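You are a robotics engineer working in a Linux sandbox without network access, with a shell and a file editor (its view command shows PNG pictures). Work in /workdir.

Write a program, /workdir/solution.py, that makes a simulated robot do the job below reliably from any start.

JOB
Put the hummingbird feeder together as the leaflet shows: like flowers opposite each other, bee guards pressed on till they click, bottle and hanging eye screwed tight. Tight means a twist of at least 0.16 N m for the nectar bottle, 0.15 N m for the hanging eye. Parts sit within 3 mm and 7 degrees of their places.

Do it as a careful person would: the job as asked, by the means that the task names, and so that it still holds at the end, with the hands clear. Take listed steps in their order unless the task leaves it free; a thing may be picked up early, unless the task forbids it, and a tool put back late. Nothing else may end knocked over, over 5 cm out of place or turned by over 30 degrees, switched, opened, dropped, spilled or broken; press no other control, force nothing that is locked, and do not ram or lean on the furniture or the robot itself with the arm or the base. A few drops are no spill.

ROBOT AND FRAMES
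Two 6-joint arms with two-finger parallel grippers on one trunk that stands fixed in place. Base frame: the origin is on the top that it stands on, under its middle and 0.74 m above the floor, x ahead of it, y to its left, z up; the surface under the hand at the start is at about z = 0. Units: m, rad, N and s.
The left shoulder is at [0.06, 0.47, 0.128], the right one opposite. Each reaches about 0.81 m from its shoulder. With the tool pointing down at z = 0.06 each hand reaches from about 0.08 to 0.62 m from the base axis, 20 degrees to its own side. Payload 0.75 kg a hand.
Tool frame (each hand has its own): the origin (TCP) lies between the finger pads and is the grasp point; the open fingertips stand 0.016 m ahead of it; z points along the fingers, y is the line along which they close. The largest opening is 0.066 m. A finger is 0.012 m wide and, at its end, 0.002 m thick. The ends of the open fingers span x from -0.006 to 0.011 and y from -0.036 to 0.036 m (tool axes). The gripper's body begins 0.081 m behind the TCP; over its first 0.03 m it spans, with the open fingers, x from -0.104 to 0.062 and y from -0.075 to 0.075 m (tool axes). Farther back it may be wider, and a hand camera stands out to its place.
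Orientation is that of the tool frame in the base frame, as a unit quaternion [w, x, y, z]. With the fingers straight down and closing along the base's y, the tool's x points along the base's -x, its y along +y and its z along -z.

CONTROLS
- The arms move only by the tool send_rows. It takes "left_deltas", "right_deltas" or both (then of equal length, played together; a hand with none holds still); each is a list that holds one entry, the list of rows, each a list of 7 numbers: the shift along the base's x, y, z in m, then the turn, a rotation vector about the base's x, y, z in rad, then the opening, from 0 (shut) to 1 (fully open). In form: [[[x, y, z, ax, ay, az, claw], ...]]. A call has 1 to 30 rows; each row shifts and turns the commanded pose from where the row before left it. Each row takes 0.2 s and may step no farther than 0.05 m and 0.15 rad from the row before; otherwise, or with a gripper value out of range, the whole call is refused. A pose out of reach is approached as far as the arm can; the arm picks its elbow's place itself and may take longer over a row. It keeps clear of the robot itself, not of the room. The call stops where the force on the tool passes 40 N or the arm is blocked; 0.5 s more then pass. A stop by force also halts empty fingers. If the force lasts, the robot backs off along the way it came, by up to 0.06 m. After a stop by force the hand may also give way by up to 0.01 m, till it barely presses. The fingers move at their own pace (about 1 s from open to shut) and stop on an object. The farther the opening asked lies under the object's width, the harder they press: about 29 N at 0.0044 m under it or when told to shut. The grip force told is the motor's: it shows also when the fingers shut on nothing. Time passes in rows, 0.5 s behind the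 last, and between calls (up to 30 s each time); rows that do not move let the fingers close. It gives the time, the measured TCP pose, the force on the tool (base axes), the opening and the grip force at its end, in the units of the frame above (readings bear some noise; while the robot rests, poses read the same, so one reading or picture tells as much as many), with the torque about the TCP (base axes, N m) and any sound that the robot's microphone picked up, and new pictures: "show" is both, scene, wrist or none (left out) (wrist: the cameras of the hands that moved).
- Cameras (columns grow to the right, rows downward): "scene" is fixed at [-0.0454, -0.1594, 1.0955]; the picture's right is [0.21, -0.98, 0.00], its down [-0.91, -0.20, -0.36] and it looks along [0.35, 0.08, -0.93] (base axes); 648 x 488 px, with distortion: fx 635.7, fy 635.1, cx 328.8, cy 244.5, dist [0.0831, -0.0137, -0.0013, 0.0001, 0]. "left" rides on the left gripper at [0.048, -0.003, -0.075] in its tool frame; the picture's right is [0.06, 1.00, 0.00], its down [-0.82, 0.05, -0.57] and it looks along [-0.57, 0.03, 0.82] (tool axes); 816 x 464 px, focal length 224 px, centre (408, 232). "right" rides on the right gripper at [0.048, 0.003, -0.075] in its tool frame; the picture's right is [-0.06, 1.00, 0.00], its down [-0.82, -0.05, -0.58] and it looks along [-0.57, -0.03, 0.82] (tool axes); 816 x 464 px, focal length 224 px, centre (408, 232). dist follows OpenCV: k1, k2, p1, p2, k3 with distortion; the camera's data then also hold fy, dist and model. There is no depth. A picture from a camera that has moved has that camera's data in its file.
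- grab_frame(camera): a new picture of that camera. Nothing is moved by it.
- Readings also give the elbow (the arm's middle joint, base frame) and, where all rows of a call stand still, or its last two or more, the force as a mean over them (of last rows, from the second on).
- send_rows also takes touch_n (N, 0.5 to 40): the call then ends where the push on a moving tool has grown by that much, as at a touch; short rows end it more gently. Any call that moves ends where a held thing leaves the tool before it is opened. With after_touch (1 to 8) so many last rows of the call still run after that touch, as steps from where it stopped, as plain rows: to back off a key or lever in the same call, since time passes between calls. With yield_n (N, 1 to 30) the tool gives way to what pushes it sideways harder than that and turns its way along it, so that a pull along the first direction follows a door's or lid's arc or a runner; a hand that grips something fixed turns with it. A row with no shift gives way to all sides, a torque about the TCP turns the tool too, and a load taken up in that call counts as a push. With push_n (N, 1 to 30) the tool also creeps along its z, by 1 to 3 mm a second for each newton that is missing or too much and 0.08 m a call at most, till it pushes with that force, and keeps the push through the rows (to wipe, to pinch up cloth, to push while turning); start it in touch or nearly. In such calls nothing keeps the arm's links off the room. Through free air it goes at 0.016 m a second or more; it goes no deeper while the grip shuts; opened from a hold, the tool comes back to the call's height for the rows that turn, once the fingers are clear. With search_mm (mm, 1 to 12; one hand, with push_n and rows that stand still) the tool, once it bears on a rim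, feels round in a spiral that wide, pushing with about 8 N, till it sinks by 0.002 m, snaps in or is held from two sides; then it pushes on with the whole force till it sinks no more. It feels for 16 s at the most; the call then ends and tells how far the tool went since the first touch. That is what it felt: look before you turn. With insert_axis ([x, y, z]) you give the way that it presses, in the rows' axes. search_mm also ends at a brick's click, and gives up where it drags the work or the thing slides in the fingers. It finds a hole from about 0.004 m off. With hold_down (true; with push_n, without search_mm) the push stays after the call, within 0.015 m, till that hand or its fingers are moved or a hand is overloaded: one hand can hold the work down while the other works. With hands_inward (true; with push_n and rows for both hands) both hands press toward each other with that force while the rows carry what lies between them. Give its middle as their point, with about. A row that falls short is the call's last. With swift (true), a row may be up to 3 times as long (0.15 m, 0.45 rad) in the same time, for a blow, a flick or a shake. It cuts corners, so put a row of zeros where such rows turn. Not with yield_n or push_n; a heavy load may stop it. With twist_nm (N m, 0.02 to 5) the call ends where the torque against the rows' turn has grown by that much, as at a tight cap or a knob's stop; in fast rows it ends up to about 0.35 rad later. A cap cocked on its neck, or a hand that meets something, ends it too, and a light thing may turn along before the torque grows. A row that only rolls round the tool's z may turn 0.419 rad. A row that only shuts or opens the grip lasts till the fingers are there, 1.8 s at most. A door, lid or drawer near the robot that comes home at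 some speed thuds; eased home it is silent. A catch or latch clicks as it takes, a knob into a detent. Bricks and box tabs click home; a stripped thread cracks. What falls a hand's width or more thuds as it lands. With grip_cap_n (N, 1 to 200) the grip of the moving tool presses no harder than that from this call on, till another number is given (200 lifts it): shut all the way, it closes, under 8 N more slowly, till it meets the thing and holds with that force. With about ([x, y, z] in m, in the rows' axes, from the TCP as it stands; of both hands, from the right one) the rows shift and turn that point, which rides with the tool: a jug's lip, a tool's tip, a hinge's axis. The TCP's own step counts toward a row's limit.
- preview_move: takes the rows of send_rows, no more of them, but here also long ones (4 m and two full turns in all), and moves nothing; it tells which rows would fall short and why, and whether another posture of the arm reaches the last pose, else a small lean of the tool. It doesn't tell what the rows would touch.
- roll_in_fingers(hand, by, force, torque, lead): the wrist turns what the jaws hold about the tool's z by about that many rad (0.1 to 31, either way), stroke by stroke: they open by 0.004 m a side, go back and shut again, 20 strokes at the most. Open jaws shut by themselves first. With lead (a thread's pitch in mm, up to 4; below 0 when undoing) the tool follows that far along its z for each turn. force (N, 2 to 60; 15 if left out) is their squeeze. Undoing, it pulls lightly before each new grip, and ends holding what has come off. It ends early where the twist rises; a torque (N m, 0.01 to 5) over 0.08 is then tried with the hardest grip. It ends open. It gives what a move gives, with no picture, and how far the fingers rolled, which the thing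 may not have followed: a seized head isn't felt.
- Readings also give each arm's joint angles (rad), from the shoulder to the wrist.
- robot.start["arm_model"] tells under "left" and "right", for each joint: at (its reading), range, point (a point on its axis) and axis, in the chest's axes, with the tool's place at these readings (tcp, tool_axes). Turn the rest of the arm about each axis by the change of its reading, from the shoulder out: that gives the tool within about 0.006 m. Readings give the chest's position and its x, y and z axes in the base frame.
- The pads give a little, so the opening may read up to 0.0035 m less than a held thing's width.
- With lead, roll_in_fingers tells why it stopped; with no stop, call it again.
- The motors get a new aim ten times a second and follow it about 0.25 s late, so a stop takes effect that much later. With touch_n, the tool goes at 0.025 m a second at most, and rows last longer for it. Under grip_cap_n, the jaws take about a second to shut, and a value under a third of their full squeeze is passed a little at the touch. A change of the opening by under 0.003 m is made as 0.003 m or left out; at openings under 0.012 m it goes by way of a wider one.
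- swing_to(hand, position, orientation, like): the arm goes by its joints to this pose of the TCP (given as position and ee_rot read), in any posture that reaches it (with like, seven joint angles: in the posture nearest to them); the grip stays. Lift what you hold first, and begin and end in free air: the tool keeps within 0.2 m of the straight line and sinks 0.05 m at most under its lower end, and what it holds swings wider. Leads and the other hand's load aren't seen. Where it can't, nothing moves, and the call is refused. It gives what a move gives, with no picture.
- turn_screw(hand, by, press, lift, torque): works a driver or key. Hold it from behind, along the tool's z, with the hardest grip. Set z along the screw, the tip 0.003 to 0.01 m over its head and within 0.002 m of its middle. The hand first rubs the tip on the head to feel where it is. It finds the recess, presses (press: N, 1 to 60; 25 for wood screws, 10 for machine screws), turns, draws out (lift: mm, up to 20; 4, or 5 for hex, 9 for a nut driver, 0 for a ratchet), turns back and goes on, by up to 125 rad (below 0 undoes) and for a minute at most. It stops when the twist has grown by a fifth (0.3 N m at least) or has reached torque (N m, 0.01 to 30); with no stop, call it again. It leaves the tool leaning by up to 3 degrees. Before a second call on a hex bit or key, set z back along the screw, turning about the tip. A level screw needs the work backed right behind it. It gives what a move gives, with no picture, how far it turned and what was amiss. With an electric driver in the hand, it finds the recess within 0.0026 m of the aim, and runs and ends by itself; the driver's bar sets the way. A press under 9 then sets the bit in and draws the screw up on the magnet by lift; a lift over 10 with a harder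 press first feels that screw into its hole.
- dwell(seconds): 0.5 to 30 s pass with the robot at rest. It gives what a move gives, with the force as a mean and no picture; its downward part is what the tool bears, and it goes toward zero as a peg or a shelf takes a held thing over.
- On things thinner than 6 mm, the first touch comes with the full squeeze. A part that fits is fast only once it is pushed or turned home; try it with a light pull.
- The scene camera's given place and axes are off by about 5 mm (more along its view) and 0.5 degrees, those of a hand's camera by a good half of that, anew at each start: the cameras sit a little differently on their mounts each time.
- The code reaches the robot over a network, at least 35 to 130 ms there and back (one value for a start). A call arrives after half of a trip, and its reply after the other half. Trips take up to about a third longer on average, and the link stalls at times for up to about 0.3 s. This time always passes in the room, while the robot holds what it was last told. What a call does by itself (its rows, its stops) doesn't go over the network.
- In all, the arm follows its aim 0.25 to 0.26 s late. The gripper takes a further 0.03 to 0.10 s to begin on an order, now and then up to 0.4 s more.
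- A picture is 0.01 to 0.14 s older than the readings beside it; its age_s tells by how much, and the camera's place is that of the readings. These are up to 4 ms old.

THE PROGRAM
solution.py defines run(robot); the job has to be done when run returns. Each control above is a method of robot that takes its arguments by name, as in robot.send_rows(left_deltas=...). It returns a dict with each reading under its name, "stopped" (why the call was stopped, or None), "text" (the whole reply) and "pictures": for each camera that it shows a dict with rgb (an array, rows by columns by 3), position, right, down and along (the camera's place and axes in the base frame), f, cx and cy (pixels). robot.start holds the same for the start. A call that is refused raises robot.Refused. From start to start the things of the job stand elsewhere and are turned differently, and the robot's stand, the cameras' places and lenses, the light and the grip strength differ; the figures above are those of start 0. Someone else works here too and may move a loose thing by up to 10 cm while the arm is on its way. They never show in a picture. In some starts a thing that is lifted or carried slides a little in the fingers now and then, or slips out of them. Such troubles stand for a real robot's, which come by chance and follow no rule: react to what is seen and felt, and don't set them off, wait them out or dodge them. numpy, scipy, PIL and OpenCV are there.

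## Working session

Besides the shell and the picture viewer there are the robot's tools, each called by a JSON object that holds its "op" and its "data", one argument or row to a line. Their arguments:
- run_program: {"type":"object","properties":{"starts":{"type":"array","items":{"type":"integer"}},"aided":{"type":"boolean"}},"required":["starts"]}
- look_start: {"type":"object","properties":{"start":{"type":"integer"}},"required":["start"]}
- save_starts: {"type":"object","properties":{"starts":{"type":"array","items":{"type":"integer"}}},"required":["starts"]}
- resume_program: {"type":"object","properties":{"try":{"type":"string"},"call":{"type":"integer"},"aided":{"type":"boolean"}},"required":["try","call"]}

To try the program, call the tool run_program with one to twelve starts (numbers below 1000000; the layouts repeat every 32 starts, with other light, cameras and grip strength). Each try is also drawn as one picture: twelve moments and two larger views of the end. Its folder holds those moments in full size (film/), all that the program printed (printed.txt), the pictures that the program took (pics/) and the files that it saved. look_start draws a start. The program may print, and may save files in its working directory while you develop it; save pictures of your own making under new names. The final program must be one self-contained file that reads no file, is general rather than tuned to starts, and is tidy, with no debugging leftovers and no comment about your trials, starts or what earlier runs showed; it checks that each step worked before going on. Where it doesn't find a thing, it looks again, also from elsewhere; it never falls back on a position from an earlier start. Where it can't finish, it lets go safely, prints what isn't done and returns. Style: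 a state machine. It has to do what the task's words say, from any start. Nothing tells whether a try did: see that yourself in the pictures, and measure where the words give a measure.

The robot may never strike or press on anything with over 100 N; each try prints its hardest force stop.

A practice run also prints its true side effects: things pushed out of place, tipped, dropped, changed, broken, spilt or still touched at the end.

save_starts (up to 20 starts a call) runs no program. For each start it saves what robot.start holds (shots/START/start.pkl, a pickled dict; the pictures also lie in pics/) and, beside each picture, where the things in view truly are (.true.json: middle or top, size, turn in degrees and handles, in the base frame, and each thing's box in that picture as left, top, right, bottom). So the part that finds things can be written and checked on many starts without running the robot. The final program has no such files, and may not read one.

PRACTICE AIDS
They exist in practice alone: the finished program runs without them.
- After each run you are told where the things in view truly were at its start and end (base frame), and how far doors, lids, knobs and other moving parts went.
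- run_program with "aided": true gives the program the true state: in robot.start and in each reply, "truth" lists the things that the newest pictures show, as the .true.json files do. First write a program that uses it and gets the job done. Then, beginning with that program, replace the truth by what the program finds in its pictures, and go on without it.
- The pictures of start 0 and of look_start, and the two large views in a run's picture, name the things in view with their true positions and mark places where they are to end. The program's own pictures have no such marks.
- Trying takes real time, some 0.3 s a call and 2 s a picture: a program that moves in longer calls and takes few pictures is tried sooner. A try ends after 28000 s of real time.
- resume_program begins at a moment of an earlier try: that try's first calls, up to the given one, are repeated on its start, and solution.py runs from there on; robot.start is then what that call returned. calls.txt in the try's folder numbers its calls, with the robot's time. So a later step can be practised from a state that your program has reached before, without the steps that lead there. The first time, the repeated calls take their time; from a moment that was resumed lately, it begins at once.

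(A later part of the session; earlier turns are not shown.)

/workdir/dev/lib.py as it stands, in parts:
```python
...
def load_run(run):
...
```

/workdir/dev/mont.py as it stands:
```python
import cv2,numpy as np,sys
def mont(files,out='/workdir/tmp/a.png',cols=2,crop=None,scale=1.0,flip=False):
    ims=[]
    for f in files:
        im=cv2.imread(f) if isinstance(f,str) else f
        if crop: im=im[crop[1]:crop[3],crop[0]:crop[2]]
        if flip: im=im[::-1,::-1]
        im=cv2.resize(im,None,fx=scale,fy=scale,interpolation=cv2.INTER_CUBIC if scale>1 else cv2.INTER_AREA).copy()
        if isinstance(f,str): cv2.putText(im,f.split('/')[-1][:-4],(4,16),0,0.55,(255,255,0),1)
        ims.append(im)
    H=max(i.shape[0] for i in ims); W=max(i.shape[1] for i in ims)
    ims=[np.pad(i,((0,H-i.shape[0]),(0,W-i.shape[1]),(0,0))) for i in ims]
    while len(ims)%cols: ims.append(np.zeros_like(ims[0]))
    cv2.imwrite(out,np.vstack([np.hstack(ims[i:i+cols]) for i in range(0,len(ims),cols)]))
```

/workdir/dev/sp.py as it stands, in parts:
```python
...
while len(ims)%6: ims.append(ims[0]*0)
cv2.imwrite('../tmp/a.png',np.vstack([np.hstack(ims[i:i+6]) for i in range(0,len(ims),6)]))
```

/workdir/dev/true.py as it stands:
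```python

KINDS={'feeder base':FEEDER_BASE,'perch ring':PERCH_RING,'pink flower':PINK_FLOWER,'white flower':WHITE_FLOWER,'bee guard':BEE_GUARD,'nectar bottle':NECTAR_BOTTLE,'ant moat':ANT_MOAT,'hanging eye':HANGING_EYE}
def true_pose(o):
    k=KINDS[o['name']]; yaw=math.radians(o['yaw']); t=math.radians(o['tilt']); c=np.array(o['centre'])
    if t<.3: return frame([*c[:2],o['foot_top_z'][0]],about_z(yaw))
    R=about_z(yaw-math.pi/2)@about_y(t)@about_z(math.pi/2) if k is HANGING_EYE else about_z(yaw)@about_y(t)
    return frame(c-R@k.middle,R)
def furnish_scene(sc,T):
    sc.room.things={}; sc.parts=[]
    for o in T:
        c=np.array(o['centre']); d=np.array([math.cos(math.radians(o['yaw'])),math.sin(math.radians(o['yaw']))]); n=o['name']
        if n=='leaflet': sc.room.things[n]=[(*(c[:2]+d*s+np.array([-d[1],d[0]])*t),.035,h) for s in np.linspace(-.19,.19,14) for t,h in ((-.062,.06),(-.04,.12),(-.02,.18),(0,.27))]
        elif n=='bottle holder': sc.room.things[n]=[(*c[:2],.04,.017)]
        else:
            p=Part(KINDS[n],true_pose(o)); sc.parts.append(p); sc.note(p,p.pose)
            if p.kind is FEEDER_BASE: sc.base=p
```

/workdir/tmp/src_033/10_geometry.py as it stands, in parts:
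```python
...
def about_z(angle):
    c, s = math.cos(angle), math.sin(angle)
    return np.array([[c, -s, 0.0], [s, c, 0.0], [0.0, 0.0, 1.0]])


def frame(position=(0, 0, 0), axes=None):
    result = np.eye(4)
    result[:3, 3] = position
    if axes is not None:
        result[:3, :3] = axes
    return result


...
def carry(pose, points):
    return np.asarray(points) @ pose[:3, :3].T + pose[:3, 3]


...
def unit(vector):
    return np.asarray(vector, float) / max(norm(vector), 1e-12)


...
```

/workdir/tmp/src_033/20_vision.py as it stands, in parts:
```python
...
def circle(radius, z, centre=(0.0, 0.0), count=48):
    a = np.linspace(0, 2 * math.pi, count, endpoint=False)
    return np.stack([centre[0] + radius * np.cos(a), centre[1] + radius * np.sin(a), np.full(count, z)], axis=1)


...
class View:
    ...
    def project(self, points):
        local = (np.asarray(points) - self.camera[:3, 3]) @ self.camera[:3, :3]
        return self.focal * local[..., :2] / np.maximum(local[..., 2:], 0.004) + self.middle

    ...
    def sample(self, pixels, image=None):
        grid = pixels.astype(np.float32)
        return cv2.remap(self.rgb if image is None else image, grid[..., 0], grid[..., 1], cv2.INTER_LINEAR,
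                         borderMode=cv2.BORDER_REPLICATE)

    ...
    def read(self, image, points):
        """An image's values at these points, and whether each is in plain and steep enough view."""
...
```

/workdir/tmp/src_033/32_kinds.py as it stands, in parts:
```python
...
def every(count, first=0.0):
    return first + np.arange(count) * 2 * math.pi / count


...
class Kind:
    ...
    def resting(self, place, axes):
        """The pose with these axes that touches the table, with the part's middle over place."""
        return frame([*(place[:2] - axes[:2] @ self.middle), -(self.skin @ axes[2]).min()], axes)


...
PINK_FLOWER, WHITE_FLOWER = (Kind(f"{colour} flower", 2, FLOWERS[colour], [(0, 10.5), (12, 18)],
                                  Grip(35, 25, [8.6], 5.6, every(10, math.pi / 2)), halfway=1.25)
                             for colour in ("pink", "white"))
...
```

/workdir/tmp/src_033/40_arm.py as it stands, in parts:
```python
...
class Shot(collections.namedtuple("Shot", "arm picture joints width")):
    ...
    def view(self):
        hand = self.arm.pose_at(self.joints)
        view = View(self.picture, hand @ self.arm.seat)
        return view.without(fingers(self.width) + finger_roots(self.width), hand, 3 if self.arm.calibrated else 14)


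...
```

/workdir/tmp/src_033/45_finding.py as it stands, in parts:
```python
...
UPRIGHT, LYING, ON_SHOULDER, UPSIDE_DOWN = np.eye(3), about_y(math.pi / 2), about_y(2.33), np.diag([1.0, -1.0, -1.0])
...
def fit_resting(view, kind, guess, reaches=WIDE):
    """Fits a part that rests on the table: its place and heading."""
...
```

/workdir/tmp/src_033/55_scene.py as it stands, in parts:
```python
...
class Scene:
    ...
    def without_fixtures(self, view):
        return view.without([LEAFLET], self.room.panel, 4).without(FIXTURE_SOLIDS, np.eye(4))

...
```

{"op": "run_program", "data": {
  "starts": [196,204,205,206,207,208,209,210,211,212,213,214],
  "aided": true
}}

```text
start 196: the program ran to its end; ended at 893 s after 529 calls; force stops 1, the hardest at 40 N; side effects: none; picture: runs/033_start196/film.png
truly, at the start (base frame, m): feeder base middle [0.228, -0.002, 0.028], turned 73.0 degrees; perch ring middle [0.238, 0.302, 0.006], turned 68.0 degrees; white flower middle [0.196, -0.173, 0.006], turned -153.0 degrees; pink flower middle [0.62, -0.304, 0.006], turned -9.0 degrees; white flower middle [0.376, -0.049, 0.006], turned -47.0 degrees; pink flower middle [0.403, 0.108, 0.006], turned 132.0 degrees; ant moat middle [0.356, -0.301, 0.009], turned -92.0 degrees; bee guard middle [0.351, -0.121, 0.007], turned -126.0 degrees; bee guard middle [0.436, -0.11, 0.007], turned 51.0 degrees; bee guard middle [0.238, -0.355, 0.007], turned -25.0 degrees; bee guard middle [0.341, -0.36, 0.007], turned 44.0 degrees; nectar bottle middle [0.095, -0.215, 0.029], turned 86.0 degrees; hanging eye middle [0.286, -0.195, 0.008], turned -51.0 degrees
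truly, at the end (base frame, m): feeder base middle [0.479, -0.403, 0.028], turned 69.0 degrees; perch ring middle [0.479, -0.404, 0.018], turned -111.0 degrees; white flower middle [0.528, -0.381, 0.04], turned 78.0 degrees; white flower middle [0.432, -0.425, 0.04], turned -3.0 degrees; pink flower middle [0.501, -0.452, 0.04], turned -159.0 degrees; ant moat middle [0.48, -0.404, 0.165], turned 62.0 degrees; bee guard middle [0.431, -0.425, 0.054], turned 100.0 degrees; bee guard middle [0.501, -0.452, 0.054], turned -126.0 degrees; bee guard middle [0.528, -0.382, 0.054], turned 24.0 degrees; nectar bottle middle [0.479, -0.403, 0.105], turned -33.0 degrees; hanging eye middle [0.479, -0.403, 0.19], turned 135.0 degrees; bottle holder middle [0.435, -0.19, 0.009], turned -90.0 degrees
The feeder is put together.

start 204: the program ran to its end; ended at 1105 s after 658 calls; force stops 0; side effects: none; picture: runs/033_start204/film.png
truly, at the start (base frame, m): feeder base middle [0.232, 0.013, 0.028], turned 57.0 degrees; perch ring middle [0.353, 0.331, 0.006], turned -106.0 degrees; white flower middle [0.041, -0.119, 0.006], turned 162.0 degrees; pink flower middle [0.408, 0.006, 0.006], turned 17.0 degrees; white flower middle [0.429, -0.373, 0.006], turned 126.0 degrees; pink flower middle [0.214, -0.13, 0.006], turned 16.0 degrees; ant moat middle [0.089, -0.333, 0.009], turned -91.0 degrees; bee guard middle [0.434, -0.311, 0.007], turned 111.0 degrees; bee guard middle [0.459, 0.014, 0.007], turned 60.0 degrees; bee guard middle [0.23, -0.35, 0.007], turned 123.0 degrees; bee guard middle [0.408, -0.112, 0.007], turned 18.0 degrees; nectar bottle middle [0.318, -0.263, 0.029], turned -21.0 degrees; hanging eye middle [0.436, 0.105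, 0.008], turned -25.0 degrees; leaflet middle [0.636, -0.005, 0.133], turned -90.0 degrees; bottle holder middle [0.435, -0.19, 0.009], turned -90.0 degrees
truly, at the end (base frame, m): feeder base middle [0.202, -0.084, 0.028], turned 32.0 degrees; perch ring middle [0.203, -0.084, 0.018], turned -148.0 degrees; white flower middle [0.214, -0.033, 0.04], turned -82.0 degrees; pink flower middle [0.151, -0.073, 0.04], turned -28.0 degrees; white flower middle [0.19, -0.136, 0.04], turned -106.0 degrees; pink flower middle [0.254, -0.097, 0.04], turned -102.0 degrees; ant moat middle [0.203, -0.084, 0.165], turned -57.0 degrees; bee guard middle [0.254, -0.096, 0.054], turned 99.0 degrees; bee guard middle [0.19, -0.136, 0.054], turned 60.0 degrees; bee guard middle [0.15, -0.072, 0.054], turned -102.0 degrees; bee guard middle [0.214, -0.032, 0.054], turned -174.0 degrees; nectar bottle middle [0.202, -0.084, 0.105], turned -1.0 degrees; hanging eye middle [0.202, -0.084, 0.19], turned 14.0 degrees; bottle holder middle [0.435, -0.19, 0.009], turned -90.0 degrees
RING: the left arm was stopped: stopped in row 7 (left hand): the held thing left the tool; the commanded pose is now the measured one
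The feeder is put together.

start 205: the program ran to its end; ended at 991 s after 567 calls; force stops 0; side effects: none; picture: runs/033_start205/film.png
truly, at the start (base frame, m): feeder base middle [0.26, -0.034, 0.028], turned 87.0 degrees; perch ring middle [0.272, 0.291, 0.006], turned 58.0 degrees; white flower middle [0.246, -0.31, 0.006], turned 156.0 degrees; pink flower middle [0.241, -0.377, 0.006], turned -158.0 degrees; white flower middle [0.126, 0.023, 0.006], turned 158.0 degrees; pink flower middle [0.059, -0.271, 0.006], turned -79.0 degrees; ant moat middle [0.412, -0.055, 0.009], turned -73.0 degrees; bee guard middle [0.088, -0.133, 0.007], turned 150.0 degrees; bee guard middle [0.37, -0.262, 0.007], turned -133.0 degrees; bee guard middle [0.34, -0.354, 0.007], turned 111.0 degrees; bee guard middle [0.087, -0.2, 0.007], turned 61.0 degrees; nectar bottle middle [0.438, -0.387, 0.029], turned 128.0 degrees; hanging eye middle [0.404, 0.101, 0.008], turned -172.0 degrees; leaflet middle [0.575, -0.011, 0.133], turned -90.0 degrees; bottle holder middle [0.385, -0.19, 0.009], turned -90.0 degrees
truly, at the end (base frame, m): feeder base middle [0.243, -0.095, 0.028], turned 72.0 degrees; perch ring middle [0.244, -0.096, 0.018], turned 162.0 degrees; white flower middle [0.29, -0.071, 0.04], turned 157.0 degrees; pink flower middle [0.267, -0.142, 0.04], turned 96.0 degrees; white flower middle [0.197, -0.119, 0.04], turned 21.0 degrees; pink flower middle [0.221, -0.049, 0.04], turned -45.0 degrees; ant moat middle [0.244, -0.095, 0.165], turned 2.0 degrees; bee guard middle [0.267, -0.143, 0.054], turned 117.0 degrees; bee guard middle [0.196, -0.119, 0.054], turned 12.0 degrees; bee guard middle [0.22, -0.048, 0.054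], turned -131.0 degrees; bee guard middle [0.291, -0.072, 0.054], turned 89.0 degrees; nectar bottle middle [0.243, -0.095, 0.105], turned 3.0 degrees; hanging eye middle [0.243, -0.095, 0.19], turned 179.0 degrees; bottle holder middle [0.385, -0.19, 0.009], turned -90.0 degrees
GUARDS: the bee guard is not where it was
The feeder is put together.

start 206: the program ran to its end; ended at 1175 s after 687 calls; force stops 1, the hardest at 40 N; side effects: none; picture: runs/033_start206/film.png
truly, at the start (base frame, m): feeder base middle [0.331, 0.065, 0.028], turned -3.0 degrees; perch ring middle [0.329, 0.309, 0.006], turned -22.0 degrees; white flower middle [0.17, 0.038, 0.006], turned -27.0 degrees; pink flower middle [0.123, -0.262, 0.006], turned 129.0 degrees; white flower middle [0.229, -0.072, 0.006], turned 1.0 degrees; pink flower middle [0.243, -0.192, 0.006], turned 26.0 degrees; ant moat middle [0.513, -0.302, 0.009], turned 101.0 degrees; bee guard middle [0.434, -0.302, 0.007], turned -172.0 degrees; bee guard middle [0.158, -0.162, 0.007], turned -145.0 degrees; bee guard middle [0.111, -0.203, 0.007], turned -115.0 degrees; bee guard middle [0.571, -0.349, 0.007], turned -86.0 degrees; nectar bottle middle [0.383, -0.469, 0.029], turned 76.0 degrees; hanging eye middle [0.452, -0.045, 0.008], turned 159.0 degrees; bottle holder middle [0.435, -0.19, 0.009], turned -90.0 degrees; leaflet middle [0.619, 0.0, 0.133], turned -90.0 degrees
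truly, at the end (base frame, m): feeder base middle [0.198, -0.049, 0.028], turned -45.0 degrees; perch ring middle [0.198, -0.049, 0.018], turned 45.0 degrees; white flower middle [0.197, 0.004, 0.04], turned -148.0 degrees; pink flower middle [0.251, -0.048, 0.04], turned 58.0 degrees; white flower middle [0.197, -0.102, 0.04], turned 178.0 degrees; pink flower middle [0.146, -0.048, 0.04], turned 75.0 degrees; ant moat middle [0.199, -0.049, 0.165], turned -51.0 degrees; bee guard middle [0.198, -0.102, 0.054], turned 62.0 degrees; bee guard middle [0.251, -0.049, 0.054], turned 170.0 degrees; bee guard middle [0.145, -0.049, 0.054], turned -149.0 degrees; nectar bottle middle [0.198, -0.049, 0.105], turned -14.0 degrees; hanging eye middle [0.198, -0.049, 0.19], turned 30.0 degrees; bottle holder middle [0.435, -0.19, 0.009], turned -90.0 degrees
The feeder is put together.

start 207: the program ran to its end; ended at 2484 s after 1173 calls; force stops 0; side effects: none; picture: runs/033_start207/film.png
truly, at the start (base frame, m): feeder base middle [0.299, 0.104, 0.028], turned 7.0 degrees; perch ring middle [0.303, 0.342, 0.006], turned -75.0 degrees; white flower middle [0.297, -0.023, 0.006], turned -49.0 degrees; pink flower middle [0.068, -0.09, 0.006], turned -163.0 degrees; white flower middle [0.318, -0.295, 0.006], turned 169.0 degrees; pink flower middle [0.209, -0.165, 0.006], turned 135.0 degrees; ant moat middle [0.458, -0.022, 0.009], turned 178.0 degrees; bee guard middle [0.241, -0.086, 0.007], turned 99.0 degrees; bee guard middle [0.238, -0.023, 0.007], turned -129.0 degrees; bee guard middle [0.321, -0.214, 0.007], turned 165.0 degrees; bee guard middle [0.151, -0.25, 0.007], turned -30.0 degrees; nectar bottle middle [0.318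, -0.422, 0.029], turned -12.0 degrees; hanging eye middle [0.473, 0.083, 0.008], turned 114.0 degrees; bottle holder middle [0.435, -0.14, 0.009], turned -90.0 degrees; leaflet middle [0.625, 0.064, 0.133], turned -93.0 degrees
truly, at the end (base frame, m): feeder base middle [0.439, -0.296, 0.028], turned 6.0 degrees; perch ring middle [0.438, -0.295, 0.018], turned 139.0 degrees; white flower middle [0.405, -0.338, 0.04], turned -93.0 degrees; pink flower middle [0.065, -0.086, 0.006], turned -168.0 degrees; white flower middle [0.471, -0.254, 0.04], turned 106.0 degrees; pink flower middle [0.481, -0.329, 0.04], turned 17.0 degrees; ant moat middle [0.321, -0.118, 0.009], turned -92.0 degrees; bee guard middle [0.241, -0.086, 0.007], turned 99.0 degrees; bee guard middle [0.238, -0.023, 0.007], turned -129.0 degrees; bee guard middle [0.321, -0.214, 0.007], turned 165.0 degrees; bee guard middle [0.151, -0.25, 0.007], turned -30.0 degrees; nectar bottle middle [0.247, -0.284, 0.028], turned -125.0 degrees; hanging eye middle [0.473, 0.083, 0.008], turned 114.0 degrees; bottle holder middle [0.435, -0.14, 0.009], turned -90.0 degrees
FLOWERS: no loose pink flower or white flower is to be seen
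FLOWERS: no loose pink flower or white flower is to be seen
FLOWERS: no loose pink flower or white flower is to be seen
FLOWERS: no loose pink flower or white flower is to be seen
FLOWERS: no loose pink flower or white flower is to be seen
FLOWERS: no loose pink flower or white flower is to be seen
FLOWERS: no loose pink flower or white flower is to be seen
FLOWERS: no loose pink flower or white flower is to be seen
FLOWERS: no loose pink flower or white flower is to be seen
FLOWERS: no loose pink flower or white flower is to be seen
Not done: bottle, ant moat, pink flower, bee guard, hanging eye.

start 208: the program ran to its end; ended at 976 s after 610 calls; force stops 0; side effects: none; picture: runs/033_start208/film.png
truly, at the start (base frame, m): feeder base middle [0.25, 0.001, 0.028], turned -1.0 degrees; perch ring middle [0.285, 0.314, 0.006], turned -14.0 degrees; white flower middle [0.216, -0.473, 0.006], turned -79.0 degrees; pink flower middle [0.129, -0.312, 0.006], turned -60.0 degrees; white flower middle [0.364, 0.018, 0.006], turned -83.0 degrees; pink flower middle [0.382, -0.397, 0.006], turned 8.0 degrees; ant moat middle [0.326, -0.165, 0.009], turned 60.0 degrees; bee guard middle [0.106, -0.214, 0.007], turned -42.0 degrees; bee guard middle [0.171, -0.141, 0.007], turned -148.0 degrees; bee guard middle [0.18, -0.335, 0.007], turned -16.0 degrees; bee guard middle [0.505, -0.111, 0.007], turned -115.0 degrees; nectar bottle middle [0.34, -0.236, 0.031], turned -165.0 degrees; hanging eye middle [0.445, 0.014, 0.008], turned -18.0 degrees; bottle holder middle [0.423, -0.198, 0.009], turned -90.0 degrees; leaflet middle [0.631, -0.008, 0.133], turned -90.0 degrees
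truly, at the end (base frame, m): feeder base middle [0.19, -0.064, 0.028], turned -26.0 degrees; perch ring middle [0.191, -0.063, 0.018], turned -160.0 degrees; white flower middle [0.207, -0.114, 0.04], turned -158.0 degrees; pink flower middle [0.24, -0.047, 0.04], turned -111.0 degrees; white flower middle [0.172, -0.014, 0.04], turned -156.0 degrees; pink flower middle [0.141, -0.08, 0.04], turned 94.0 degrees; ant moat middle [0.191, -0.063, 0.165], turned -111.0 degrees; bee guard middle [0.173, -0.014, 0.054], turned -10.0 degrees; bee guard middle [0.24, -0.046, 0.054], turned -144.0 degrees; bee guard middle [0.208, -0.114, 0.054], turned -135.0 degrees; bee guard middle [0.14, -0.081, 0.054], turned -163.0 degrees; nectar bottle middle [0.19, -0.064, 0.105], turned 2.0 degrees; hanging eye middle [0.19, -0.064, 0.19], turned 14.0 degrees; bottle holder middle [0.423, -0.198, 0.009], turned -90.0 degrees
GUARDS: the bee guard is not where it was
The feeder is put together.

start 209: the program ran to its end; ended at 1156 s after 707 calls; force stops 1, the hardest at 40 N; side effects: none; picture: runs/033_start209/film.png
truly, at the start (base frame, m): feeder base middle [0.175, 0.037, 0.028], turned 147.0 degrees; perch ring middle [0.281, 0.362, 0.006], turned 34.0 degrees; white flower middle [0.217, -0.107, 0.006], turned -178.0 degrees; pink flower middle [0.325, -0.007, 0.006], turned 159.0 degrees; white flower middle [0.336, -0.114, 0.006], turned 108.0 degrees; pink flower middle [0.347, -0.257, 0.006], turned 49.0 degrees; ant moat middle [0.132, -0.167, 0.009], turned 155.0 degrees; bee guard middle [0.262, -0.422, 0.007], turned -1.0 degrees; bee guard middle [0.282, -0.188, 0.007], turned 8.0 degrees; bee guard middle [0.313, -0.415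, 0.007], turned 47.0 degrees; bee guard middle [0.383, -0.108, 0.007], turned -171.0 degrees; nectar bottle middle [0.468, -0.341, 0.029], turned -67.0 degrees; hanging eye middle [0.406, 0.022, 0.008], turned -4.0 degrees; bottle holder middle [0.435, -0.19, 0.009], turned -90.0 degrees; leaflet middle [0.608, 0.039, 0.133], turned -87.0 degrees
truly, at the end (base frame, m): feeder base middle [0.188, -0.045, 0.028], turned 135.0 degrees; perch ring middle [0.188, -0.045, 0.018], turned -136.0 degrees; white flower middle [0.242, -0.044, 0.04], turned 53.0 degrees; pink flower middle [0.188, -0.098, 0.04], turned 160.0 degrees; white flower middle [0.135, -0.045, 0.04], turned 132.0 degrees; pink flower middle [0.189, 0.008, 0.04], turned 0.0 degrees; ant moat middle [0.189, -0.046, 0.165], turned -5.0 degrees; bee guard middle [0.241, -0.045, 0.054], turned -17.0 degrees; bee guard middle [0.135, -0.045, 0.054], turned -173.0 degrees; bee guard middle [0.188, 0.008, 0.054], turned 119.0 degrees; bee guard middle [0.188, -0.098, 0.054], turned 116.0 degrees; nectar bottle middle [0.188, -0.045, 0.105], turned 13.0 degrees; hanging eye middle [0.188, -0.045, 0.19], turned -2.0 degrees; bottle holder middle [0.435, -0.19, 0.009], turned -90.0 degrees
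BOTTLE: the fingers do not hold the bottle rightly
The feeder is put together.

start 210: the program ran to its end; ended at 1194 s after 682 calls; force stops 1, the hardest at 40 N; side effects: none; picture: runs/033_start210/film.png
truly, at the start (base frame, m): feeder base middle [0.292, 0.022, 0.028], turned -178.0 degrees; perch ring middle [0.243, 0.341, 0.006], turned -97.0 degrees; white flower middle [0.365, 0.147, 0.006], turned 81.0 degrees; pink flower middle [0.083, -0.127, 0.006], turned 89.0 degrees; white flower middle [0.285, -0.269, 0.006], turned 172.0 degrees; pink flower middle [0.438, -0.021, 0.006], turned 34.0 degrees; ant moat middle [0.46, -0.238, 0.009], turned -86.0 degrees; bee guard middle [0.1, 0.028, 0.007], turned -116.0 degrees; bee guard middle [0.34, -0.224, 0.007], turned -158.0 degrees; bee guard middle [0.249, -0.107, 0.007], turned -136.0 degrees; bee guard middle [0.362, -0.393, 0.007], turned -96.0 degrees; nectar bottle middle [0.11, -0.166, 0.029], turned 147.0 degrees; hanging eye middle [0.173, -0.102, 0.008], turned -1.0 degrees; leaflet middle [0.583, 0.035, 0.133], turned -90.0 degrees; bottle holder middle [0.385, -0.14, 0.009], turned -90.0 degrees
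truly, at the end (base frame, m): feeder base middle [0.484, -0.405, 0.028], turned 169.0 degrees; perch ring middle [0.484, -0.404, 0.018], turned 84.0 degrees; white flower middle [0.44, -0.435, 0.04], turned -162.0 degrees; pink flower middle [0.514, -0.447, 0.04], turned 75.0 degrees; white flower middle [0.527, -0.373, 0.04], turned 90.0 degrees; pink flower middle [0.454, -0.362, 0.04], turned -54.0 degrees; ant moat middle [0.483, -0.405, 0.165], turned 25.0 degrees; bee guard middle [0.454, -0.361, 0.054], turned 6.0 degrees; bee guard middle [0.527, -0.375, 0.054], turned -123.0 degrees; bee guard middle [0.44, -0.435, 0.054], turned 85.0 degrees; bee guard middle [0.514, -0.448, 0.054], turned -152.0 degrees; nectar bottle middle [0.484, -0.405, 0.105], turned -65.0 degrees; hanging eye middle [0.484, -0.405, 0.19], turned 38.0 degrees; bottle holder middle [0.385, -0.14, 0.009], turned -90.0 degrees
MOAT: the bottle is not where it was
The feeder is put together.

start 211: the program ran to its end; ended at 956 s after 561 calls; force stops 0; side effects: none; picture: runs/033_start211/film.png
truly, at the start (base frame, m): feeder base middle [0.18, -0.024, 0.028], turned 80.0 degrees; perch ring middle [0.283, 0.261, 0.006], turned -101.0 degrees; white flower middle [0.493, -0.349, 0.006], turned -10.0 degrees; pink flower middle [0.336, -0.02, 0.006], turned -6.0 degrees; white flower middle [0.286, -0.378, 0.006], turned -38.0 degrees; pink flower middle [0.372, -0.075, 0.006], turned 1.0 degrees; ant moat middle [0.387, 0.06, 0.009], turned 116.0 degrees; bee guard middle [0.174, -0.196, 0.007], turned -5.0 degrees; bee guard middle [0.457, -0.02, 0.007], turned 75.0 degrees; bee guard middle [0.212, -0.166, 0.007], turned 15.0 degrees; bee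 guard middle [0.495, -0.136, 0.007], turned -92.0 degrees; nectar bottle middle [0.34, -0.23, 0.029], turned -69.0 degrees; hanging eye middle [0.454, -0.085, 0.008], turned -104.0 degrees; bottle holder middle [0.435, -0.19, 0.009], turned -90.0 degrees; leaflet middle [0.621, -0.028, 0.133], turned -91.0 degrees
truly, at the end (base frame, m): feeder base middle [0.185, -0.03, 0.028], turned 84.0 degrees; perch ring middle [0.185, -0.03, 0.018], turned 85.0 degrees; white flower middle [0.144, -0.062, 0.04], turned 129.0 degrees; pink flower middle [0.218, -0.07, 0.04], turned 115.0 degrees; white flower middle [0.227, 0.003, 0.04], turned -21.0 degrees; pink flower middle [0.152, 0.011, 0.04], turned -36.0 degrees; ant moat middle [0.186, -0.03, 0.165], turned -8.0 degrees; bee guard middle [0.144, -0.063, 0.054], turned -151.0 degrees; bee guard middle [0.226, 0.004, 0.054], turned 73.0 degrees; bee guard middle [0.152, 0.012, 0.054], turned 145.0 degrees; bee guard middle [0.218, -0.071, 0.054], turned 63.0 degrees; nectar bottle middle [0.185, -0.03, 0.105], turned 40.0 degrees; hanging eye middle [0.185, -0.03, 0.19], turned -10.0 degrees; bottle holder middle [0.435, -0.19, 0.009], turned -90.0 degrees
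MOAT: the fingers do not hold the ant moat rightly
The feeder is put together.

start 212: the program ran to its end; ended at 991 s after 615 calls; force stops 0; side effects: none; picture: runs/033_start212/film.png
truly, at the start (base frame, m): feeder base middle [0.233, 0.064, 0.028], turned -157.0 degrees; perch ring middle [0.294, 0.333, 0.006], turned -99.0 degrees; white flower middle [0.402, 0.048, 0.006], turned 180.0 degrees; pink flower middle [0.293, -0.245, 0.006], turned -6.0 degrees; white flower middle [0.185, -0.086, 0.006], turned -45.0 degrees; pink flower middle [0.375, -0.266, 0.006], turned -179.0 degrees; ant moat middle [0.581, -0.286, 0.009], turned 122.0 degrees; bee guard middle [0.246, -0.305, 0.007], turned -169.0 degrees; bee guard middle [0.306, -0.307, 0.007], turned -167.0 degrees; bee guard middle [0.079, -0.174, 0.007], turned 72.0 degrees; bee guard middle [0.166, -0.289, 0.007], turned -30.0 degrees; nectar bottle middle [0.314, -0.21, 0.029], turned -124.0 degrees; hanging eye middle [0.399, 0.126, 0.008], turned 23.0 degrees; leaflet middle [0.606, -0.004, 0.133], turned -86.0 degrees; bottle holder middle [0.435, -0.14, 0.009], turned -90.0 degrees
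truly, at the end (base frame, m): feeder base middle [0.46, -0.418, 0.028], turned 157.0 degrees; perch ring middle [0.46, -0.419, 0.018], turned 67.0 degrees; white flower middle [0.509, -0.397, 0.04], turned 156.0 degrees; pink flower middle [0.479, -0.467, 0.04], turned -158.0 degrees; white flower middle [0.411, -0.437, 0.04], turned 42.0 degrees; pink flower middle [0.439, -0.369, 0.04], turned 169.0 degrees; ant moat middle [0.46, -0.419, 0.165], turned 57.0 degrees; bee guard middle [0.48, -0.467, 0.054], turned 83.0 degrees; bee guard middle [0.44, -0.369, 0.054], turned -47.0 degrees; bee guard middle [0.411, -0.438, 0.054], turned -84.0 degrees; bee guard middle [0.509, -0.398, 0.054], turned -65.0 degrees; nectar bottle middle [0.46, -0.418, 0.105], turned 73.0 degrees; hanging eye middle [0.46, -0.418, 0.19], turned 121.0 degrees; bottle holder middle [0.435, -0.14, 0.009], turned -90.0 degrees
The feeder is put together.

start 213: the program ran to its end; ended at 963 s after 618 calls; force stops 0; side effects: none; picture: runs/033_start213/film.png
truly, at the start (base frame, m): feeder base middle [0.32, -0.05, 0.028], turned -90.0 degrees; perch ring middle [0.297, 0.197, 0.006], turned 72.0 degrees; white flower middle [0.382, -0.493, 0.006], turned 73.0 degrees; pink flower middle [0.447, 0.031, 0.006], turned -9.0 degrees; white flower middle [0.553, -0.373, 0.006], turned -91.0 degrees; pink flower middle [0.366, -0.383, 0.006], turned -41.0 degrees; ant moat middle [0.221, -0.313, 0.009], turned 175.0 degrees; bee guard middle [0.139, -0.121, 0.007], turned -156.0 degrees; bee guard middle [0.186, -0.142, 0.007], turned 176.0 degrees; bee guard middle [0.506, -0.352, 0.007], turned 162.0 degrees; bee guard middle [0.428, -0.358, 0.007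], turned 30.0 degrees; nectar bottle middle [0.332, -0.326, 0.029], turned -112.0 degrees; hanging eye middle [0.327, -0.163, 0.008], turned 8.0 degrees; leaflet middle [0.6, -0.056, 0.133], turned -93.0 degrees; bottle holder middle [0.435, -0.24, 0.009], turned -90.0 degrees
truly, at the end (base frame, m): feeder base middle [0.33, -0.116, 0.028], turned -112.0 degrees; perch ring middle [0.331, -0.116, 0.018], turned 69.0 degrees; white flower middle [0.38, -0.096, 0.04], turned 6.0 degrees; pink flower middle [0.353, -0.165, 0.04], turned 27.0 degrees; white flower middle [0.283, -0.138, 0.04], turned -57.0 degrees; pink flower middle [0.309, -0.068, 0.04], turned 161.0 degrees; ant moat middle [0.33, -0.117, 0.165], turned 65.0 degrees; bee guard middle [0.351, -0.165, 0.054], turned 132.0 degrees; bee guard middle [0.379, -0.096, 0.054], turned -163.0 degrees; bee guard middle [0.282, -0.137, 0.054], turned -38.0 degrees; bee guard middle [0.309, -0.068, 0.054], turned 159.0 degrees; nectar bottle middle [0.33, -0.116, 0.105], turned 125.0 degrees; hanging eye middle [0.33, -0.116, 0.19], turned 139.0 degrees; bottle holder middle [0.435, -0.24, 0.009], turned -90.0 degrees
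MOAT: the fingers do not hold the ant moat rightly
The feeder is put together.

start 214: the program ran to its end; ended at 911 s after 564 calls; force stops 0; side effects: none; picture: runs/033_start214/film.png
truly, at the start (base frame, m): feeder base middle [0.315, 0.017, 0.028], turned -89.0 degrees; perch ring middle [0.285, 0.28, 0.006], turned 141.0 degrees; white flower middle [0.449, -0.316, 0.006], turned 173.0 degrees; pink flower middle [0.455, 0.001, 0.006], turned 162.0 degrees; white flower middle [0.269, -0.324, 0.006], turned -121.0 degrees; pink flower middle [0.176, -0.202, 0.006], turned 161.0 degrees; ant moat middle [0.407, -0.452, 0.009], turned -117.0 degrees; bee guard middle [0.139, -0.1, 0.007], turned 51.0 degrees; bee guard middle [0.477, -0.075, 0.007], turned -146.0 degrees; bee guard middle [0.374, -0.37, 0.007], turned 28.0 degrees; bee guard middle [0.188, -0.305, 0.007], turned 161.0 degrees; nectar bottle middle [0.349, -0.189, 0.029], turned 112.0 degrees; hanging eye middle [0.192, 0.1, 0.008], turned -86.0 degrees; bottle holder middle [0.435, -0.19, 0.009], turned -90.0 degrees; leaflet middle [0.625, 0.031, 0.133], turned -88.0 degrees
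truly, at the end (base frame, m): feeder base middle [0.166, -0.064, 0.028], turned -107.0 degrees; perch ring middle [0.167, -0.064, 0.018], turned 29.0 degrees; white flower middle [0.193, -0.111, 0.04], turned -6.0 degrees; pink flower middle [0.12, -0.088, 0.04], turned 113.0 degrees; white flower middle [0.142, -0.018, 0.04], turned -39.0 degrees; pink flower middle [0.214, -0.037, 0.04], turned 84.0 degrees; ant moat middle [0.167, -0.063, 0.165], turned 82.0 degrees; bee guard middle [0.213, -0.039, 0.054], turned 81.0 degrees; bee guard middle [0.12, -0.089, 0.054], turned -151.0 degrees; bee guard middle [0.191, -0.11, 0.054], turned -27.0 degrees; bee guard middle [0.141, -0.017, 0.054], turned -126.0 degrees; nectar bottle middle [0.166, -0.064, 0.105], turned 14.0 degrees; hanging eye middle [0.166, -0.064, 0.19], turned -162.0 degrees; bottle holder middle [0.435, -0.19, 0.009], turned -90.0 degrees
The feeder is put together.
```

```bash
cd /workdir; grep -h "survey\|TAKE\|TROUBLE\|LUMP" runs/033_start207/log.txt | cut -c1-210 | head -16; cd dev; cat > q.py <<'EOF'
from lib import *
sc,d,shot=load_run('033_start207'); ns=[n for n in sorted(d['SHOTS']) if n<330]
P=PINK_FLOWER.resting(np.array([.068,-.09]),UPRIGHT); ims=[]
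for n in ns:
    v=shot(n).view(); w=sc.without_fixtures(v); pts=carry(P,PINK_FLOWER.hull)
    s0,s1=v.read(v.hidden,pts)[1].mean(),w.read(w.hidden,pts)[1].mean()
    if s0>.5:
        f=max((fit_resting(w,PINK_FLOWER,P@frame(axes=about_z(a))) for a in every(3)/5),key=lambda f:f.merit)
        c=v.project(P[:3,3]); print(n,'seen %.2f %.2f fit %.2f/%d steep %.2f'%(s0,s1,f.agreement,f.points,unit(v.camera[:3,3]-P[:3,3])[2]),v.sample(v.project(carry(P,circle(.012,.012,count=10)))[None]).mean(axis=1).round())
        if 45<c[0]<770 and 45<c[1]<415:
            im=v.rgb[int(c[1])-45:int(c[1])+45,int(c[0])-45:int(c[0])+45].clip(0,255).astype(np.uint8)[:,:,::-1]; im=cv2.resize(im,None,fx=2.3,fy=2.3,interpolation=cv2.INTER_CUBIC); cv2.putText(im,str(n),(3,14),0,.5,(255,255,255),1); ims.append(im)
ims=ims[:18]
while len(ims)%6: ims.append(ims[0]*0)
cv2.imwrite('../tmp/a.png',np.vstack([np.hstack(ims[i:i+6]) for i in range(0,len(ims),6)]))
EOF
python3 q.py | head -30
```

```text
#65 survey bas(293 102) per(296 342) bot(318 -421 lying) ant(455 -18) pin(208 -167) whi(292 -25) whi(318 -296) bee(234 -23) bee(238 -88) bee(317 -216) bee(149 -253) han(465 83 lying)
#78 survey bas(294 102) per(296 342) bot(318 -421 lying) ant(453 -20) pin(208 -167) whi(292 -25) whi(318 -296) bee(238 -88) bee(233 -24) bee(317 -216) bee(148 -252) han(465 83 lying)
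#95 survey bas(294 102) per(296 342) bot(318 -421 lying) ant(453 -20) pin(208 -167) whi(292 -25) whi(318 -296) bee(238 -88) bee(233 -24) bee(317 -216) bee(148 -252) han(465 83 lying)
#108 survey bas(294 103) per(296 342) bot(318 -421 lying) ant(453 -20) pin(208 -167) whi(292 -25) whi(318 -296) bee(238 -88) bee(233 -24) bee(317 -216) bee(149 -253) han(465 83 lying)
#108 TAKE perch ring left [296.9 342. ] -> [294.4 103.1  32.5] tilts 0 0
#128 TAKE base right [294.3 103.9] -> [ 470. -300.    0.] tilts 24 24
#147 TAKE white flower right [ 318.1 -296.6] -> [ 502.9 -258.2   55. ] tilts 0 0
#169 TAKE pink flower right [ 208.3 -168. ] -> [ 512.2 -330.8   55. ] tilts 0 0
#188 TAKE white flower right [292.5 -25. ] -> [ 439.3 -340.2   55. ] tilts 0 0
#228 LUMP pink 8 0 ('pink ', array([ 514., -334.,   40.]), 0)
#228 TAKE bottle right [ 318.1 -422. ] -> [ 175.7 -271.8   29. ] tilts 20 20
#245 TROUBLE no loose pink flower or white flower is to be seen
#275 survey bas(471 -299) bot(244 -287 lying) ant(454 -19) bee(234 -25) bee(238 -88) bee(319 -214) bee(149 -252) han(465 82 lying)
#281 survey bas(469 -299) bot(245 -287 lying) ant(454 -19) bee(234 -25) bee(319 -214) bee(238 -88) bee(149 -252) han(465 82 lying)
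#300 survey bas(469 -299) bot(245 -287 lying) ant(455 -21) bee(234 -24) bee(238 -88) bee(319 -214) bee(149 -253) han(465 82 lying)
#307 survey bas(469 -300) bot(245 -287 lying) ant(455 -21) bee(234 -24) bee(238 -88) bee(319 -214) bee(149 -253) han(465 82 lying)
26 seen 1.00 1.00 fit 0.12/77 steep 0.91 [[195. 149. 142.]]
60 seen 1.00 1.00 fit 0.36/95 steep 0.61 [[210. 179. 167.]]
70 seen 1.00 1.00 fit 0.00/73 steep 1.00 [[180. 149. 133.]]
88 seen 1.00 1.00 fit 0.11/54 steep 0.91 [[196. 155. 152.]]
100 seen 1.00 1.00 fit 0.00/70 steep 1.00 [[181. 153. 135.]]
103 seen 1.00 1.00 fit 0.28/60 steep 0.66 [[230. 170. 166.]]
273 seen 1.00 1.00 fit 0.07/75 steep 0.89 [[201. 158. 149.]]
```

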